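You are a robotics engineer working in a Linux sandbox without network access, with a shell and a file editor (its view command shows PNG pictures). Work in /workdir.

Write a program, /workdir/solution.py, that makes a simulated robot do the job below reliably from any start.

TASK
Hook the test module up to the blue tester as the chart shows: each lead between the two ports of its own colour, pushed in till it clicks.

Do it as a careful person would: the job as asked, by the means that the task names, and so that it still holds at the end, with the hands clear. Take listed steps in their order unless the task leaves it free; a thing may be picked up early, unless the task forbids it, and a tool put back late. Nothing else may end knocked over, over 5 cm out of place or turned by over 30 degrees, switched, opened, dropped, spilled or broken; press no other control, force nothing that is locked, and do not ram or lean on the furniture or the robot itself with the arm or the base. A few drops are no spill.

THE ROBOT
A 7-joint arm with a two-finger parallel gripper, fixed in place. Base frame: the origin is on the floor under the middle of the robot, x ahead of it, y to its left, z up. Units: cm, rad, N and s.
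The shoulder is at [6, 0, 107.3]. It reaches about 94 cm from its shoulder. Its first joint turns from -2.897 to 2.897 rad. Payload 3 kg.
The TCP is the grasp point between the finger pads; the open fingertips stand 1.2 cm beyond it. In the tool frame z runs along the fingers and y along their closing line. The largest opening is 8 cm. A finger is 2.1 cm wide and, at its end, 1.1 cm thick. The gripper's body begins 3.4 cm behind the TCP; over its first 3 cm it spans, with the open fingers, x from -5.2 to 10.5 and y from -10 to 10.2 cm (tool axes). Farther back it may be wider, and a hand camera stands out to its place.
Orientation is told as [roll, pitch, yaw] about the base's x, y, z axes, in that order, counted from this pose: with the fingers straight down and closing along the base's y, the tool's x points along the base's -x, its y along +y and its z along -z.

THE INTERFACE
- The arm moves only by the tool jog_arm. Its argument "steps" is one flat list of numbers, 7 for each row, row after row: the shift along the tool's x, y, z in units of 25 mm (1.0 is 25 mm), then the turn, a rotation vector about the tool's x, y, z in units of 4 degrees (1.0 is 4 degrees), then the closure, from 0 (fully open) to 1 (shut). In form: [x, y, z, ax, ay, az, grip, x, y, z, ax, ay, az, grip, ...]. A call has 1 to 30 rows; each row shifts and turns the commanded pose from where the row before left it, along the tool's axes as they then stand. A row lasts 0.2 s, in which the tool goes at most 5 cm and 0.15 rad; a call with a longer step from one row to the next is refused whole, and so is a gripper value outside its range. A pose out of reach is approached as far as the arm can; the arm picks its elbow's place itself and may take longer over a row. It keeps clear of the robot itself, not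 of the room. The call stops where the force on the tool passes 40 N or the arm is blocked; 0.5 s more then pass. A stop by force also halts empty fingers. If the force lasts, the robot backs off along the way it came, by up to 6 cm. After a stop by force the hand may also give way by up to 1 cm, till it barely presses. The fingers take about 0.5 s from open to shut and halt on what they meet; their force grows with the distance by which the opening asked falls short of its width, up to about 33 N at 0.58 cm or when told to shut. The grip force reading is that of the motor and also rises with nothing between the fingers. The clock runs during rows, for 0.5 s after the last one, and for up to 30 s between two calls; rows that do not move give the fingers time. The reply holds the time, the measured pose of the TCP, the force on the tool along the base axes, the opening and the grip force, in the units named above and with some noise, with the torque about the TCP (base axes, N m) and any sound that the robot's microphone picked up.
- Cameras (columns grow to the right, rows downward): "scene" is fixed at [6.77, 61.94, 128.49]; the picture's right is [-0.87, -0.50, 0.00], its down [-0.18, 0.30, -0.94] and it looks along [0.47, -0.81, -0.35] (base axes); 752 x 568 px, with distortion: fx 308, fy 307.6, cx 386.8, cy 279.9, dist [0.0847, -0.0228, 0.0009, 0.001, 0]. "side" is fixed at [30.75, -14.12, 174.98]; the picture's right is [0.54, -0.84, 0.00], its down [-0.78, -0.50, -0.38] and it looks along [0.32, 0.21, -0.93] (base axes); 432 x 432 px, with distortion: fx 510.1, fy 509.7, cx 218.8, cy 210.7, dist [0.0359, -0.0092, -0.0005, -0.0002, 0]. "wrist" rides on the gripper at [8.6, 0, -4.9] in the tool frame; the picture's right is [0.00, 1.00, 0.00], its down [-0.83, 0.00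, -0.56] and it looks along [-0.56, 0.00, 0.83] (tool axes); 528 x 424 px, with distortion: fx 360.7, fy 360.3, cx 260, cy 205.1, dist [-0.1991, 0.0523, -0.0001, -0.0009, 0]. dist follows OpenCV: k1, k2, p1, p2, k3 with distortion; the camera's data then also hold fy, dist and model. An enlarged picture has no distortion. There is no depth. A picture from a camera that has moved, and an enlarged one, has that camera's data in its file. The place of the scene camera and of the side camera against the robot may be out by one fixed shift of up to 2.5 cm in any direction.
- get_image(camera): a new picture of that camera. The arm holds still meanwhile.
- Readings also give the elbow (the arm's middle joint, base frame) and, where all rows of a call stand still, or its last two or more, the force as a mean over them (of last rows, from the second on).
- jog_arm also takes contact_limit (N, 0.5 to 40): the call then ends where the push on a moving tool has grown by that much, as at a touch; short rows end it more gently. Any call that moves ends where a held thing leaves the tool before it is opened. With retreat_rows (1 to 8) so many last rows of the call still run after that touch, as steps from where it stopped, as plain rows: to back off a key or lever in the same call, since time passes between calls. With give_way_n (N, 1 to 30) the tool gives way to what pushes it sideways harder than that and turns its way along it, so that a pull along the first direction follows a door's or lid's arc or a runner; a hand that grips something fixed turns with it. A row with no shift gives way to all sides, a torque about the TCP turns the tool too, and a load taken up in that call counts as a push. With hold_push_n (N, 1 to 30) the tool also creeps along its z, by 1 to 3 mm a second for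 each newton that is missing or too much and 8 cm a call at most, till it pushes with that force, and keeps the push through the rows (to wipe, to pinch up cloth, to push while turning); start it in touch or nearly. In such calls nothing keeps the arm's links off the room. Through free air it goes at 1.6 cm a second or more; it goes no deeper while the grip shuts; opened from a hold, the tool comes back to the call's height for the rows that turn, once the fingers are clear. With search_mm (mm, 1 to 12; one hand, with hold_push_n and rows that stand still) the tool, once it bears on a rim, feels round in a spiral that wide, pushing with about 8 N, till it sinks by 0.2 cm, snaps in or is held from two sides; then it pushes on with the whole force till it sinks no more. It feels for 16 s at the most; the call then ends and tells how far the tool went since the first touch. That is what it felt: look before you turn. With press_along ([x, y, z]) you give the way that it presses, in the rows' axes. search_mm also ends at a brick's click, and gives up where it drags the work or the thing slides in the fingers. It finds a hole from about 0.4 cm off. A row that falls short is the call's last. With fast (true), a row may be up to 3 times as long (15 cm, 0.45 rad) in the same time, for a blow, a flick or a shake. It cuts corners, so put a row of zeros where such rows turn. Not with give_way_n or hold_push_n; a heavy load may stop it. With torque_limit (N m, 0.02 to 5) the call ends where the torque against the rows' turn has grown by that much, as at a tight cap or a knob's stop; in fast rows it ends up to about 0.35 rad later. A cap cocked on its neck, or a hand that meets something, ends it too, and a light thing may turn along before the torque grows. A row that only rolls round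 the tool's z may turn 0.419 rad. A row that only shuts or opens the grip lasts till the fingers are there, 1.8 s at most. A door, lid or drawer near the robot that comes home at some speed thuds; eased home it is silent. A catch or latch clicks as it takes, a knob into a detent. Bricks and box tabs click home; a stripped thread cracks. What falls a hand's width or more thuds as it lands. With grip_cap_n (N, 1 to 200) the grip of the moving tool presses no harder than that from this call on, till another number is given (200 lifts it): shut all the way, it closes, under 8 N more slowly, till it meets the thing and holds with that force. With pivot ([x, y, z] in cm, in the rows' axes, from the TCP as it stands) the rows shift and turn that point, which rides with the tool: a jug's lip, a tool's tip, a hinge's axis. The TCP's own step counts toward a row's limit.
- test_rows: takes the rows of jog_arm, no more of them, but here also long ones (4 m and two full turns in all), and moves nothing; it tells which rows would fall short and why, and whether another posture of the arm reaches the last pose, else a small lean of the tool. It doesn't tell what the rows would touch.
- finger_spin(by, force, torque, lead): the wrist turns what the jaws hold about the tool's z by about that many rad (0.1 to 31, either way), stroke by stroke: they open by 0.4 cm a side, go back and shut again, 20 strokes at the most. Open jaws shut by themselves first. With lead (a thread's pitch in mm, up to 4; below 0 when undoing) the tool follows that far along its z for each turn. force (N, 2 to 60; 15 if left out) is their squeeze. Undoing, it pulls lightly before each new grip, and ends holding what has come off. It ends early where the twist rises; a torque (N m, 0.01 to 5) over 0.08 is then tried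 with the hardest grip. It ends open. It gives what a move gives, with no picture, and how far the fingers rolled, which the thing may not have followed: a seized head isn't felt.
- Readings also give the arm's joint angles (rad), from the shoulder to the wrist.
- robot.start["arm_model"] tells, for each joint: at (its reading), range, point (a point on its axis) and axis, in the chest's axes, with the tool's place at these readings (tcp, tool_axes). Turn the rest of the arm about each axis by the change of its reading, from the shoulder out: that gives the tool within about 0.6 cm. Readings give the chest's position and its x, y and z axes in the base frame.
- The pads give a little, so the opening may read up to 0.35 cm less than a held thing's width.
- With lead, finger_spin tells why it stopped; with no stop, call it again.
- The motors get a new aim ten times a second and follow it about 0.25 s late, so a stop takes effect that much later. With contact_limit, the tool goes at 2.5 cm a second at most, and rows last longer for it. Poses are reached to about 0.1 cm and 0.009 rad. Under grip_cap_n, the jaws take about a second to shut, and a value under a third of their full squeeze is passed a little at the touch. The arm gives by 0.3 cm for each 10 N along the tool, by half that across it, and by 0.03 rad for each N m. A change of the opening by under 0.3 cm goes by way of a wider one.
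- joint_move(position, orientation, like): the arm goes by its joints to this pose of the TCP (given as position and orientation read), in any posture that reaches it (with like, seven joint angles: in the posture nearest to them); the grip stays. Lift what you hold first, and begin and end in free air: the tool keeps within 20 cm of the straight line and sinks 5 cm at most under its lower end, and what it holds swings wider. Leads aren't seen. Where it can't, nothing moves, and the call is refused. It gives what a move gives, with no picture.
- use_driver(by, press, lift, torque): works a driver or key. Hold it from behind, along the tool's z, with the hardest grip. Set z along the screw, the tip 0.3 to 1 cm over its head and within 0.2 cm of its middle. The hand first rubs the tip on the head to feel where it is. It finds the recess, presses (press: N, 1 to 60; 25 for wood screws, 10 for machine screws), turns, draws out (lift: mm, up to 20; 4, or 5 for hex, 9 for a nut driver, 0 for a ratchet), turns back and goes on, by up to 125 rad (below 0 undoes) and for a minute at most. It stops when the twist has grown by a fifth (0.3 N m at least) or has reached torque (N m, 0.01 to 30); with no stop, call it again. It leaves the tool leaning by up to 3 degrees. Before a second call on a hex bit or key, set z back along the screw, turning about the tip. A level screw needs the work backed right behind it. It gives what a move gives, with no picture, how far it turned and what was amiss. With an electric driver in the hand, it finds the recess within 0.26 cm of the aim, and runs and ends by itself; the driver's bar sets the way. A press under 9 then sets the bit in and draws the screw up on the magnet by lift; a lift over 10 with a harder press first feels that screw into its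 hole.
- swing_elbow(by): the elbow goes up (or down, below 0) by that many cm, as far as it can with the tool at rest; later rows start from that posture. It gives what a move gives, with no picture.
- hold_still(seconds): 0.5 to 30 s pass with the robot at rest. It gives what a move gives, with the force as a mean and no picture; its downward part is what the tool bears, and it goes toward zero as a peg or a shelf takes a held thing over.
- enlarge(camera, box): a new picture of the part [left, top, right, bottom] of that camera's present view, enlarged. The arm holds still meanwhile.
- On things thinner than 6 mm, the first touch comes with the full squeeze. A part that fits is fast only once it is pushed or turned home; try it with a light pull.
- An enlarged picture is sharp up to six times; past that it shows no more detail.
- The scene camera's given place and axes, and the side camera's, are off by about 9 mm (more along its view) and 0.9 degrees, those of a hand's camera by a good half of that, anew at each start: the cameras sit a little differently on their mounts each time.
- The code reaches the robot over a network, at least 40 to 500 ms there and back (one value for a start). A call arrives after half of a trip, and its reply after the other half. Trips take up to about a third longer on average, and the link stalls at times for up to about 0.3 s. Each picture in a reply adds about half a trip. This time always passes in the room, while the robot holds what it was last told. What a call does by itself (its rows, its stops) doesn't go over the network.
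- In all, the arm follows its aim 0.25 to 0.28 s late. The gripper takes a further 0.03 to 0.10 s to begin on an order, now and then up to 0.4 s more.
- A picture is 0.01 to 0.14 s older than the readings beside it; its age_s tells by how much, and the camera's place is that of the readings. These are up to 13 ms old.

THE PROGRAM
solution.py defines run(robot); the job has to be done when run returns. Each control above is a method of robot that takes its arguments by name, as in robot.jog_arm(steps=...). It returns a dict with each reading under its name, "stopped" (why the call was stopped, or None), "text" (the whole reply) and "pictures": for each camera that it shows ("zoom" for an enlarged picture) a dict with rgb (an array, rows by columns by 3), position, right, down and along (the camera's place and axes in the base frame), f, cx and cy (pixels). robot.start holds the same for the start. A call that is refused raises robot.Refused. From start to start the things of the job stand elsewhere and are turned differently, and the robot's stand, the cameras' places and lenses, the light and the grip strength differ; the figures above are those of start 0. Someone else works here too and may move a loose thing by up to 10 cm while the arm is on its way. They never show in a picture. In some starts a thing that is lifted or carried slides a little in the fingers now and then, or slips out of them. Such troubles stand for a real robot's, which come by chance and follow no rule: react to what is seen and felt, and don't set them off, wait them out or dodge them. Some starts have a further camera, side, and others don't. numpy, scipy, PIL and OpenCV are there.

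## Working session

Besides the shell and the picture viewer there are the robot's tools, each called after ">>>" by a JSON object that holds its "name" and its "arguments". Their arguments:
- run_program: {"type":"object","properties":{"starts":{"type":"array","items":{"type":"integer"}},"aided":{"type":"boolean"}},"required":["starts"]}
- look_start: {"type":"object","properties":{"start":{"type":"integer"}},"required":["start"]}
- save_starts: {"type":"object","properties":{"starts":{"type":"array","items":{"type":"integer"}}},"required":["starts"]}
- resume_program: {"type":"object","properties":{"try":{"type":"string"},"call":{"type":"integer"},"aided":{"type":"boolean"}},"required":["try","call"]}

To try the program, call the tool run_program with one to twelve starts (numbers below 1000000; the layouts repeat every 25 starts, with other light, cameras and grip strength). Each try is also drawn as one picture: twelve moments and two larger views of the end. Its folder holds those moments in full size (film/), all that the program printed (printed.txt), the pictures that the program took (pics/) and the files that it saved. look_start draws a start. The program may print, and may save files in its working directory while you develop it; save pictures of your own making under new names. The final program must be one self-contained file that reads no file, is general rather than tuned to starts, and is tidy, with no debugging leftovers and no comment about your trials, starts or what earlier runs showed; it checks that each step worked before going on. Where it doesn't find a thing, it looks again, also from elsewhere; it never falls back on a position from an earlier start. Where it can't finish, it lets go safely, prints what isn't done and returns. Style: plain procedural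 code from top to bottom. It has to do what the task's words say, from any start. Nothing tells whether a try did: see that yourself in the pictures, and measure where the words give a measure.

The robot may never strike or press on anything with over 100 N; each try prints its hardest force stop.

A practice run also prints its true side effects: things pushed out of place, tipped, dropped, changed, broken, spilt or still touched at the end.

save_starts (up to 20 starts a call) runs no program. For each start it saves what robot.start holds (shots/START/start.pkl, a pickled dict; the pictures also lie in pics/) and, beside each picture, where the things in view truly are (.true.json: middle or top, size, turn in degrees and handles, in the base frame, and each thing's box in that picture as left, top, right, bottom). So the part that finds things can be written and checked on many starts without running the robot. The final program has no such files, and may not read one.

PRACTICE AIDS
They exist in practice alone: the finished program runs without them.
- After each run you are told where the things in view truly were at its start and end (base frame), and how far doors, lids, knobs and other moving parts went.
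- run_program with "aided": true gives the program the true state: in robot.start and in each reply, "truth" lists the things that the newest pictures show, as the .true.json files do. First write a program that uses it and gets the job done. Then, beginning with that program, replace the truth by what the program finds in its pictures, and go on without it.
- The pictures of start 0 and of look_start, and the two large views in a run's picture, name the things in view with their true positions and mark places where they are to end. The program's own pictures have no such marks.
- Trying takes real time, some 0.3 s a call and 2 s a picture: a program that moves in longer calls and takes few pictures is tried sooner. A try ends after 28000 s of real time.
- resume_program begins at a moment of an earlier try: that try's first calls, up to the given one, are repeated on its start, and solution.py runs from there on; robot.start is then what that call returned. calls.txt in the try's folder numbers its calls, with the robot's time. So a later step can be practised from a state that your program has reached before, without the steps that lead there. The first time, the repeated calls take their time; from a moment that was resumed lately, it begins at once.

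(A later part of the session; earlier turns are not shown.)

View /tmp/m.png

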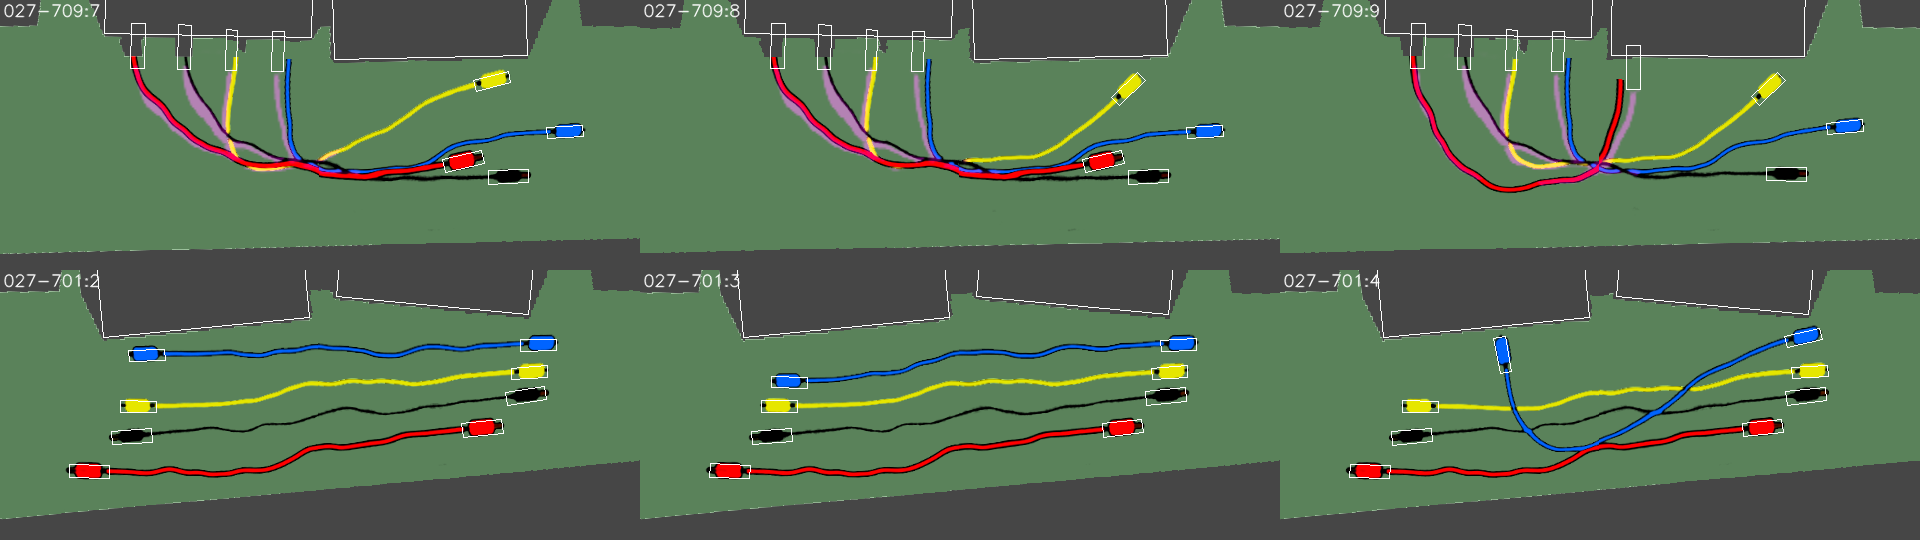

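```bash
cd /workdir; ls; wc -l dev/p1.py dev/p2.py dev/p3.py dev/p9.py dev/dbg.py; cat dev/build.sh; cat dev/p1.py
```

```text
dev
pics
runs
shots
solution.py
start0
   449 dev/p1.py
   407 dev/p2.py
  1035 dev/p3.py
    65 dev/p9.py
    28 dev/dbg.py
  1984 total
#!/bin/bash
cd /workdir
if [ "$1" = final ]; then cat dev/p1.py dev/p2.py dev/p3.py dev/p9.py | grep -v '# DBG$' > solution.py
else cat dev/p1.py dev/p2.py dev/p3.py dev/p9.py dev/dbg.py > solution.py; fi
cp solution.py /tmp/sol.py; python -m py_compile solution.py && python -m pyflakes solution.py 2>/dev/null; rm -rf __pycache__
"""Hook the test module up to the tester: each lead between the two ports of its own colour.

Lengths are in cm, forces in N. A heading is an angle about the vertical in degrees; a tilt is
how far the fingers point ahead of straight down, away from the wrist camera.
"""
import collections
import copy
import functools
import itertools
from types import SimpleNamespace

import cv2
import numpy as np
from scipy import ndimage, sparse
from scipy.optimize import least_squares
from scipy.sparse.csgraph import dijkstra
from scipy.spatial.transform import Rotation

UP = np.array([0.0, 0.0, 1.0])
SHOULDER = np.array([6.0, 0.0, 107.3])
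FINGERS_DOWN = np.diag([-1.0, 1.0, -1.0])
COLOURS = ("red", "black", "yellow", "blue")
BRIGHT_COLOURS = ("red", "yellow", "blue")
BENCH_GREEN = np.array([112.0, 138.0, 114.0])

# The two boxes, measured from the middle of their row of ports; ports by their offset to the left.
BOX_KINDS = {
    "module": dict(width=31.0, depth=13.0, height=8.8,
                   ports=dict(red=10.5, black=3.5, yellow=-3.5, blue=-10.5)),
    "tester": dict(width=29.0, depth=15.0, height=13.0,
                   ports=dict(red=11.2, black=5.6, blue=0.0, yellow=-11.2)),
}
PORT_HEIGHT = 4.8
DISC_RADIUS = 1.5

# A plug is an eight-sided body with a pin in front and a black boot behind.
BODY_LENGTH = 3.4
BOOT_LENGTH = 1.1
BODY_RADIUS = dict(red=1.0, black=1.0, yellow=0.85, blue=0.85)
PIN_LENGTH = dict(red=1.5, black=1.5, yellow=0.9, blue=0.9)
LEAD_RADIUS = dict(red=0.28, black=0.28, yellow=0.19, blue=0.19)
LEAD_LENGTH = 54.0

# The gripper's body, the camera and the wrist, outlined by edges along the tool's y: (x, z, half length).
HAND_EDGES = ((-3.1, -3.4, 10.1), (0.0, -3.4, 10.1), (3.1, -3.4, 10.1), (0.0, -6.2, 11.0), (0.0, -9.0, 11.0),
              (-3.7, -3.7, 6.5), (-3.7, -5.3, 9.7), (-4.7, -5.0, 6.5), (-5.2, -5.0, 2.0), (-5.5, -6.4, 6.5),
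              (-5.6, -9.0, 7.0), (-3.3, -9.0, 10.1), (3.7, -4.5, 5.0), (3.6, -5.9, 9.5), (3.8, -9.0, 9.5),
              (7.8, -4.0, 1.5), (9.6, -5.0, 1.5), (10.6, -6.4, 1.5), (10.9, -9.0, 1.5),
              (5.2, -10.5, 10.0), (5.2, -13.0, 10.0), (5.2, -15.5, 10.0), (-5.2, -12.0, 10.0), (0.0, -13.0, 11.0))

# Inner ports come first, so that no plug has to be carried round a lead that already hangs from a port.
PORT_ORDER = (("module", "blue"), ("module", "yellow"), ("module", "black"), ("module", "red"),
              ("tester", "red"), ("tester", "black"), ("tester", "blue"), ("tester", "yellow"))

# The fingertips stay this far above the bench, so that a lead beside a plug is not pinched with it.
TIP_GAP = 0.45
# A lead that runs along a box can be gripped once it lies this far from it.
GRIP_GAP = 7.8
# The hand is turned at this small tilt, where the wrist is well bent and its joints cannot flip over.
UPRIGHT = 8.0
HOVER_HEIGHT = 14.0
MAP_CELL = 0.15
MOST_MOVES = 56


class GiveUp(Exception):
    """The job cannot be carried on."""


# ---------------------------------------------------------------- geometry

def ahead(heading):
    return np.array([np.cos(np.radians(heading)), np.sin(np.radians(heading)), 0.0])


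def leftward(heading):
    return ahead(heading + 90.0)


def heading_of(vector):
    return float(np.degrees(np.arctan2(vector[1], vector[0])))


def wrap(angle):
    return (angle + 180.0) % 360.0 - 180.0


def frame(heading, rise=0.0):
    """Axes (ahead, left, up) of something with this heading whose nose is raised by `rise`."""
    (cos, level), (sin, steep) = np.cos(np.radians([heading, rise])), np.sin(np.radians([heading, rise]))
    return np.array([[cos * level, -sin, -cos * steep], [sin * level, cos, -sin * steep], [steep, 0.0, level]])


def hand_axes(heading, tilt, lean=0.0):
    """Tool axes; `lean` raises the hand's left end."""
    cos, sin = np.cos(np.radians(lean)), np.sin(np.radians(lean))
    return frame(heading) @ np.array([[1, 0, 0], [0, cos, -sin], [0, sin, cos]]) @ frame(0.0, tilt) @ FINGERS_DOWN


# ---------------------------------------------------------------- the arm

def take_reading(job, reply):
    job.reply = reply
    job.tcp = np.array(reply["position"], float)
    job.axes = Rotation.from_euler("xyz", reply["orientation"]).as_matrix() @ FINGERS_DOWN
    job.joints = np.array(reply["joint angles"], float)
    job.snaps += sum(line.count("snap") + line.count("click")
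                     for line in reply["text"].splitlines() if line.startswith("heard"))


def send_rows(job, rows, **options):
    """Run rows of jog_arm; returns False if they were stopped."""
    for first in range(0, len(rows), 30):
        steps = [float(value) for row in rows[first:first + 30] for value in row]
        take_reading(job, job.robot.jog_arm(steps=steps, **options))
        if job.reply["stopped"]:
            if not options or 'its limit' in job.reply['stopped']: print('  STOP', options, job.reply['stopped'][:150], job.tcp, job.joints)  # DBG
            job.aim = (job.tcp, job.axes)
            return False
    return True


def follow(job, poses, step=4.0, **options):
    """Move in straight lines through (position, axes) poses; returns whether the last was reached."""
    rows = []
    for position, axes in poses:
        shift = position - job.aim[0]
        turn = Rotation.from_matrix(job.aim[1].T @ axes).as_rotvec()
        count = int(max(np.linalg.norm(shift) / step, np.linalg.norm(turn) / 0.12)) + 1
        for row in range(count):
            now = job.aim[1] @ Rotation.from_rotvec(turn * row / count).as_matrix()
            rows.append([*(now.T @ shift / count / 2.5), *(np.degrees(turn) / count / 4.0), job.grip])
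        job.aim = (np.array(position, float), axes)
    if not send_rows(job, rows, **options):
        return False
    turn_left = Rotation.from_matrix(job.axes.T @ job.aim[1]).magnitude()
    if np.linalg.norm(job.aim[0] - job.tcp) > 1.2 or turn_left > 0.06:
        print('  SHORT', (job.aim[0]-job.tcp).round(1), round(turn_left,2), job.joints)  # DBG
        job.aim = (job.tcp, job.axes)
        return False
    return True


def go(job, position, axes, step=4.0, **options):
    return follow(job, [(position, axes)], step, **options)


def trim(job, position, axes, tolerance=0.06):
    """Take out the small error that is left between the measured pose and the wanted one."""
    for _ in range(3):
        turn_left = Rotation.from_matrix(job.axes.T @ axes).magnitude()
        if np.linalg.norm(position - job.tcp) < tolerance and turn_left < 0.012:
            return
        share = 0.75
        turn = Rotation.from_matrix(job.axes.T @ axes).as_rotvec()
        job.aim = (position - share * (position - job.tcp),
                   axes @ Rotation.from_rotvec(-share * turn).as_matrix())
        go(job, position, axes)


def set_opening(job, width):
    job.grip = float(np.clip(1.0 - width / 8.0, 0.0, 1.0))
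    send_rows(job, [[0, 0, 0, 0, 0, 0, job.grip]])


def arm_pose(job, joints):
    """TCP, tool axes and Jacobian that the arm's model gives for these joint angles."""
    model = job.robot.start["arm_model"]
    turn, shift, axes, points = np.eye(3), np.zeros(3), [], []
    for angle, rest, point, axis in zip(joints, model["at"], model["point"], model["axis"]):
        axes.append(turn @ axis)
        points.append(turn @ point + shift)
        joint = cv2.Rodrigues(np.array(axis) * (angle - rest))[0]
        shift = shift + turn @ (point - joint @ point)
        turn = turn @ joint
    tcp = turn @ model["tcp"] + shift
    jacobian = np.vstack([np.cross(axes, tcp - np.array(points)).T, 30.0 * np.array(axes).T])
    return tcp + job.robot.start["chest position"], turn @ np.array(model["tool_axes"]).T, jacobian


def bearing_of(position):
    """The heading of a place as seen from the shoulder."""
    return heading_of(position - SHOULDER)


def wrist_angle(position, axes):
    """Roughly where the last joint stands in this pose, in degrees."""
    return wrap(bearing_of(position) - heading_of(axes[:, 1]) + 135.0) - 45.0


def posture_for(job, position, axes):
    """Joint angles with the elbow up that reach the pose with some room to spare, or None."""
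    low, high = (np.array(job.robot.start["arm_model"]["range"]) + [0.1, -0.1]).T
    high[1], low[2], high[2], low[3] = 1.35, -1.3, 1.3, 0.62
    joints = np.array([np.radians(bearing_of(position)), 0.6, 0.0, 1.9, 0.0, 0.6, np.radians(wrist_angle(position, axes))])
    for _ in range(25):
        joints = np.clip(joints, low, high)
        tcp, tool, jacobian = arm_pose(job, joints)
        error = np.r_[position - tcp, 30.0 * cv2.Rodrigues(axes @ tool.T)[0].ravel()]
        if np.linalg.norm(error) < 0.1:
            return joints
        freedom = np.array([1.0, 1.0, 0.3, 1.0, 1.0, 1.0, 1.0])
        for _ in range(2):
            free = jacobian * freedom
            change = freedom * (free.T @ np.linalg.solve(free @ free.T + 0.5 * np.eye(6), error))
            freedom[((joints <= low) & (change < 0)) | ((joints >= high) & (change > 0))] = 0.0
        joints = joints + change * min(1.0, 0.4 / (np.abs(change).max() + 1e-9))
    return None


def travel(job, position, axes):
    """Go to a pose high over the bench and leave the arm in its plain elbow-up posture."""
    joints = posture_for(job, position, axes)
    if joints is None:
        return False
    orientation = Rotation.from_matrix(axes @ FINGERS_DOWN).as_euler("xyz")
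    try:
        take_reading(job, job.robot.joint_move(position=position.tolist(), orientation=orientation.tolist(),
                                               like=joints.tolist()))
    except job.robot.Refused:
        return go(job, position, axes)
    job.aim = (job.tcp, job.axes)
    if job.reply['stopped']: print('  TRAVEL STOP', job.reply['stopped'][:150], job.tcp, position.round(1))  # DBG
    return not job.reply["stopped"]


# ---------------------------------------------------------------- the wrist camera

def photograph(job):
    """A wrist picture, white-balanced on the green bench, with a map for each lead colour."""
    take_reading(job, job.robot.hold_still(seconds=0.6))
    view = develop(job.robot.get_image(camera="wrist")["pictures"]["wrist"])
    view.tcp, view.tool, view.opening = job.tcp, job.axes, job.reply["opening"]
    return view


def develop(picture):
    rgb = cv2.GaussianBlur(picture["rgb"].astype(np.float32), (0, 0), 0.6)
    r, g, b = rgb.transpose(2, 0, 1)
    green = (g > 1.07 * r) & (g > 1.05 * b) & (b > 0.55 * g) & (r > 0.55 * g) & (g > 40)
    if green.mean() > 0.08:
        rgb = rgb * (BENCH_GREEN / np.median(rgb[green], axis=0)).astype(np.float32)
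    r, g, b = rgb.transpose(2, 0, 1)
    total = r + g + b + 6.0
    greenness = (g - (r + b) / 2) / total
    chroma = (rgb.max(2) - rgb.min(2)) / total
    maps = dict(red=ramp((r - g) / total, 0.12, 0.32),
                yellow=ramp((np.minimum(r, g) - b) / total, 0.10, 0.22) * ramp((r - g) / total, 0.24, 0.16),
                blue=ramp((b - np.maximum(r, g)) / total, 0.03, 0.15),
                black=(ramp(greenness * total, 14, 7) * ramp(greenness, 0.068, 0.05)
                       * ramp(total, 470, 400) * ramp(chroma, 0.19, 0.13)))
    bench = ramp(greenness, 0.025, 0.05) * ramp(chroma, 0.2, 0.15) * (g > r) * (g > b)
    lens = np.array([[picture["f"], 0, picture["cx"]], [0, picture["fy"], picture["cy"]], [0, 0, 1.0]])
    return SimpleNamespace(rgb=rgb, maps=maps, bench=bench, lens=lens, dist=np.array(picture["dist"], float),
                           place=np.array(picture["position"], float),
                           axes=np.stack([picture["right"], picture["down"], picture["along"]], axis=1))


def ramp(values, zero_at, one_at):
    return np.clip((values - zero_at) / (one_at - zero_at), 0.0, 1.0)


def camera_pose(view, mount):
    """Place and axes of the camera, corrected by how it really sits on its mount."""
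    return view.place + view.axes @ mount[:3], view.axes @ cv2.Rodrigues(mount[3:6])[0]


def project(view, mount, points):
    place, axes = camera_pose(view, mount)
    local = (points - place) @ axes
    flat = local[..., :2] / np.maximum(local[..., 2:], 0.5)
    x, y = flat[..., 0], flat[..., 1]
    k1, k2, p1, p2, k3 = view.dist
    r2 = np.minimum(x * x + y * y, 2.0)
    radial = 1 + r2 * (k1 + r2 * (k2 + r2 * k3))
    column = x * radial + 2 * p1 * x * y + p2 * (r2 + 2 * x * x)
    row = y * radial + 2 * p2 * x * y + p1 * (r2 + 2 * y * y)
    return np.stack([column, row], axis=-1) * np.diag(view.lens)[:2] + view.lens[:2, 2]


def sight_lines(view, mount, pixels):
    place, axes = camera_pose(view, mount)
    flat = cv2.undistortPoints(np.array(pixels, float).reshape(-1, 1, 2), view.lens, view.dist)[:, 0]
    return place, np.c_[flat, np.ones(len(flat))] @ axes.T


def look_at(job, target, heading, tilt, distance, mover=go):
    """Put the target in the middle of the picture from this distance and photograph it."""
    axes = hand_axes(heading, tilt)
    position = target - axes @ (job.camera_place + distance * job.camera_along)
    if posture_for(job, position, axes) is None or not mover(job, position, axes):
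        return None
    return photograph(job)


# ---------------------------------------------------------------- finding the boxes

def find_discs(view):
    """The coloured rings round the ports, as (colour, middle pixel, long axis in pixels)."""
    discs = []
    rows, columns = view.bench.shape
    for colour in BRIGHT_COLOURS:
        mask = view.maps[colour] > 0.5
        for outline in cv2.findContours(mask.astype(np.uint8), cv2.RETR_LIST, cv2.CHAIN_APPROX_NONE)[0]:
            moments = cv2.moments(outline)
            left, top, width, height = cv2.boundingRect(outline)
            is_hole = cv2.contourArea(outline, oriented=True) > 0
            if is_hole or moments["m00"] < 45 or min(left, top, columns - left - width, rows - top - height) < 2:
                continue
            short, long = sorted(cv2.fitEllipse(outline)[1])
            misfit = abs(moments["m00"] / (np.pi / 4 * short * long) - 1)
            solidity = moments["m00"] / cv2.contourArea(cv2.convexHull(outline))
            if short < 0.35 * long or misfit > 0.04 or solidity < 1 - 1.1 / np.sqrt(moments["m00"]):
                continue
            middle = np.array([moments["m10"], moments["m01"]]) / moments["m00"]
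            brightness = view.rgb[top:top + height, left:left + width].max(2)
            inner = view.rgb[round(middle[1]), round(middle[0])].max()
            if inner < 0.85 * np.median(brightness[mask[top:top + height, left:left + width]]):
                discs.append((colour, middle, long + 1.0))
    return discs


def port_place(box, colour):
    return box.middle + BOX_KINDS[box.kind]["ports"][colour] * leftward(box.heading)


def find_box(view, mount, kind):
    """A box from one picture: three rings on a level line with the spacing of its ports."""
    discs = find_discs(view)
    offsets = np.array([BOX_KINDS[kind]["ports"][colour] for colour in BRIGHT_COLOURS])
    best, best_misfit = None, 0.45
    for trio in itertools.product(*[[disc for disc in discs if disc[0] == colour] for colour in BRIGHT_COLOURS]):
        place, lines = sight_lines(view, mount, [disc[1] for disc in trio])
        if lines[:, 2].max() > -0.1:
            continue
        unit_drop = lines / -lines[:, 2:]
        slope, middle = np.polyfit(offsets, unit_drop, 1)
        drop = 1 / np.linalg.norm(slope)
        misfit = drop * np.abs(unit_drop - middle - np.outer(offsets, slope)).max()
        radii = np.array([disc[2] for disc in trio]) * drop / -lines[:, 2] / view.lens[0, 0] / 2
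        heading = heading_of(slope) - 90.0
        if misfit < best_misfit and abs(radii.mean() / DISC_RADIUS - 1) < 0.15 and middle @ ahead(heading) > 0:
            best = SimpleNamespace(kind=kind, middle=place + drop * middle, heading=heading)
            best_misfit = misfit
    return best


def disc_middle(view, mount, box, colour):
    """Where the middle of the area of a port's ring should lie in the picture."""
    turn = np.linspace(0, 2 * np.pi, 12, endpoint=False)[:, None]
    rim = port_place(box, colour) + DISC_RADIUS * (np.cos(turn) * leftward(box.heading) + np.sin(turn) * UP)
    pixels = project(view, mount, rim)
    following = np.roll(pixels, 1, axis=0)
    areas = pixels[:, 0] * following[:, 1] - pixels[:, 1] * following[:, 0]
    return areas @ (pixels + following) / (3 * areas.sum())


def match_discs(job, view, reach):
    """Pair the rings in a picture with the ports that lie within `reach` of them."""
    matches = []
    for colour, middle, size in find_discs(view):
        for box in job.boxes.values():
            if np.linalg.norm(disc_middle(view, job.mount, box, colour) - middle) < size * reach / (2 * DISC_RADIUS):
                matches.append(SimpleNamespace(view=view, kind=box.kind, colour=colour, middle=middle))
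    return matches


def adjust(job):
    """Fit the camera's mount and the boxes to the rings seen; returns the error left, in pixels."""
    kinds = list(job.boxes)

    def unpack(values):
        return {kind: SimpleNamespace(kind=kind, middle=part[:3], heading=part[3])
                for kind, part in zip(kinds, values[6:].reshape(-1, 4))}

    def errors(values):
        boxes = unpack(values)
        pixels = [disc_middle(match.view, values[:6], boxes[match.kind], match.colour) - match.middle
                  for match in job.matches]
        return np.r_[np.ravel(pixels), 0.3 * values[:3], 15.0 * values[3:6], 0.01 * (values[6:] - first[6:])]

    first = np.concatenate([job.mount] + [np.r_[box.middle, box.heading] for box in job.boxes.values()])
    fit = least_squares(errors, first, loss="soft_l1", f_scale=0.4, x_scale="jac")
    job.mount, job.boxes = fit.x[:6], unpack(fit.x)
    return float(np.median(np.linalg.norm(fit.fun[:2 * len(job.matches)].reshape(-1, 2), axis=1)))


def update_box(job, found, tolerance=0.0):
    """Take a box's place as found unless it is known to within `tolerance`; returns whether it was taken."""
    known = found and job.boxes.get(found.kind)
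    if found is None or known and all(np.linalg.norm(port_place(found, colour) - port_place(known, colour)) < tolerance
                                      for colour in COLOURS):
        return False
    if tolerance: print('  MOVED', found, known)  # DBG
    job.boxes[found.kind] = found
    job.matches = [match for match in job.matches if match.kind != found.kind]
    return True


def search_boxes(job):
    """Look round from above until both boxes have been seen."""
    bearing = bearing_of(job.tcp)
    shoulder = np.r_[SHOULDER[:2], job.tcp[2]]
    for radius, rise, tilt in ((38.0, 0.0, 8.0), (46.0, -3.0, 16.0), (32.0, 8.0, 4.0)):
        for swing in (0, 25, -25, 50, -50, 80, -80):
            heading = bearing + swing
            if job.boxes and swing:
                known = next(iter(job.boxes.values()))
                other = known.middle + leftward(known.heading) * (30.0 if known.kind == "tester" else -30.0)
                heading = bearing_of(other) + 0.2 * swing
            if not travel(job, shoulder + radius * ahead(heading) + rise * UP, hand_axes(heading, tilt)):
                continue
            view = photograph(job)
            for kind in BOX_KINDS.keys() - job.boxes.keys():
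                update_box(job, find_box(view, job.mount, kind))
            if len(job.boxes) == 2:
                return
    raise GiveUp("the module and the tester were not both found")


def set_station(job):
    """The bench's height, and the place and heading of the two boxes taken together."""
    job.centre = np.mean([box.middle for box in job.boxes.values()], axis=0) - PORT_HEIGHT * UP
    job.heading = heading_of(sum(ahead(box.heading) for box in job.boxes.values()))
    job.bench = job.centre[2]


def measure_boxes(job, kinds):
    """Photograph the rows of ports from several sides to fix these boxes and the camera's mount."""
    def rings_seen(kind):
        return sum(match.kind == kind for match in job.matches)

    near = ((0, 5, 36.0), (35, 18, 27.0), (-35, 18, 27.0), (0, 28, 22.0))
    for stations in (near, ((0, 0, 42.0), (20, 0, 32.0), (-20, 25, 25.0)), near):
        for kind in kinds:
            for swing, tilt, distance in stations:
                box = job.boxes[kind]
                view = look_at(job, box.middle + 2.0 * UP, box.heading + swing, tilt, distance,
                               travel if tilt < 10 else go)
                if view:
                    update_box(job, find_box(view, job.mount, kind), 2.5 if rings_seen(kind) else 0.0)
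                    job.matches += match_discs(job, view, 3.0)
                    if job.matches:
                        adjust(job)
            go(job, job.tcp + 10.0 * UP, job.axes)
        print('DBG calib', [rings_seen(k) for k in BOX_KINDS], round(adjust(job), 3), [(b.middle.round(2), round(b.heading, 2)) for b in job.boxes.values()])  # DBG
        if min(map(rings_seen, kinds)) >= 7 and adjust(job) < 0.6:
            return
    raise GiveUp("the ports could not be measured")
```

```bash
cd /workdir; cat dev/p9.py; cat dev/dbg.py
```

```text
def new_job(robot):
    job = SimpleNamespace(robot=robot, grip=0.0, snaps=0, bench=0.0, mount=np.zeros(6), boxes={}, matches=[],
                          seated=set(), plugs=[], tries=collections.Counter(), vain_pushes=collections.Counter(),
                          failed=[], nudged=set())
    take_reading(job, robot.start)
    job.aim = (job.tcp, job.axes)
    picture = robot.start["pictures"]["wrist"]
    job.camera_place = job.axes.T @ (picture["position"] - job.tcp)
    job.camera_along = job.axes.T @ picture["along"]
    return job


def connect_leads(job):
    """Look, make the most pressing move and look again, until every plug is seen to be home."""
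    for _ in range(MOST_MOVES):
        while job.nudged:
            find_box_again(job, job.nudged.pop())
        if len(job.seated) == len(PORT_ORDER):
            standing_out = check_ports(job)
            if not standing_out and len(job.seated) == len(PORT_ORDER):
                return
            for plug in standing_out:
                job.tries[reseat, plug.port] += 1
                if job.tries[reseat, plug.port] > 2:
                    raise GiveUp(f"the {plug.colour} plug does not look home in the {plug.port[0]}")
                reseat(job, plug)
            continue
        survey(job)
        dump(job, _); job.moves = _ + 1  # DBG
        move = next_move(job)
        if move is None:
            raise GiveUp("no loose plug can be found and reached")
        action, plan = move
        print(_, action.__name__, *plan.plug.port, 't', job.reply['time'], sum(p.seen for p in job.plugs), '/', 8 - len(job.seated))  # DBG
        job.tries[action, plan.plug.port] += 1
        action(job, plan)
    raise GiveUp("too many attempts")


def clear_off(job):
    """Set down whatever is still in the fingers and lift the hand away."""
    job.aim = (job.tcp, job.axes)
    if job.grip == 1.0 and job.reply["opening"] > 0.06:
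        go(job, np.r_[job.tcp[:2], job.bench + 2.2], job.axes, step=0.5, contact_limit=4.0)
        let_go(job, 3.5)
    rise_clear(job, 24.0)


def run(robot):
    job = new_job(robot)
    quiet()  # DBG
    try:
        search_boxes(job)
        measure_boxes(job, list(BOX_KINDS))
        set_station(job)
        connect_leads(job)
        loud('All done', job.reply['time'], job.moves)  # DBG
        print("All four leads are plugged in.")
    except (GiveUp, robot.Refused) as reason:
        missing = [f"{colour} in the {kind}" for kind, colour in PORT_ORDER if (kind, colour) not in job.seated]
        loud('NOT done', reason, missing)  # DBG
        print(f"Not done ({reason}). Not plugged in: {', '.join(missing) or 'none, but not all checked'}.")
    clear_off(job)


import builtins, pickle
_log = []
def print(*a, **k):
    if _log:
        builtins.print(*a, **k, file=_log[0], flush=True)
    else:
        builtins.print(*a, **k)
def quiet():
    _log.append(open('log.txt', 'w'))
def loud(*a):
    builtins.print(*a)
_notes = []
def note(job, name, value):
    _notes.append((name, job.reply['time'], value)); pickle.dump(_notes, open('notes.pkl', 'wb'))
def drawmap(job):
    m=job.map; im=np.zeros(m['red'].shape+(3,))
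    for k,c in dict(bench=(90,130,90),red=(0,0,255),yellow=(0,230,230),blue=(255,100,0)).items(): im+=m[k][...,None]*np.array(c)
    im+=((m['seen']==0)*70)[...,None]; im+=np.max(list(job.others_hanging.values()),axis=0)[...,None]*np.array([90,0,90]); im=np.clip(im,0,255).astype(np.uint8)
    for c,ax,lo,hi in fixed_blocks(job)+[plug_block(p) for p in job.plugs]:
        a=map_cells(job,c+np.array([[lo[0],lo[1],0],[hi[0],lo[1],0],[hi[0],hi[1],0],[lo[0],hi[1],0]])@ax.T); cv2.polylines(im,[a.round().astype(np.int32)],True,(255,255,255),1)
    return im[::-1,::-1][30:400,60:820].copy()
def dump(job, step):
    cv2.imwrite(f'map{step:02d}.png',drawmap(job))
    h=lambda m:{k:(v*255).astype(np.uint8) if k!='seen' else v.astype(np.float16) for k,v in m.items()}
    import gzip
    pickle.dump(dict(mount=job.mount,boxes=job.boxes,seated=job.seated,plugs=job.plugs,failed=job.failed,tries={(k[0].__name__,)+k[1:]:v for k,v in job.tries.items()},map=h(job.map),hang=h(job.others_hanging),inland=job.inland.astype(np.float16)),gzip.open(f'state{step:02d}.pkl.gz','wb',1))
```

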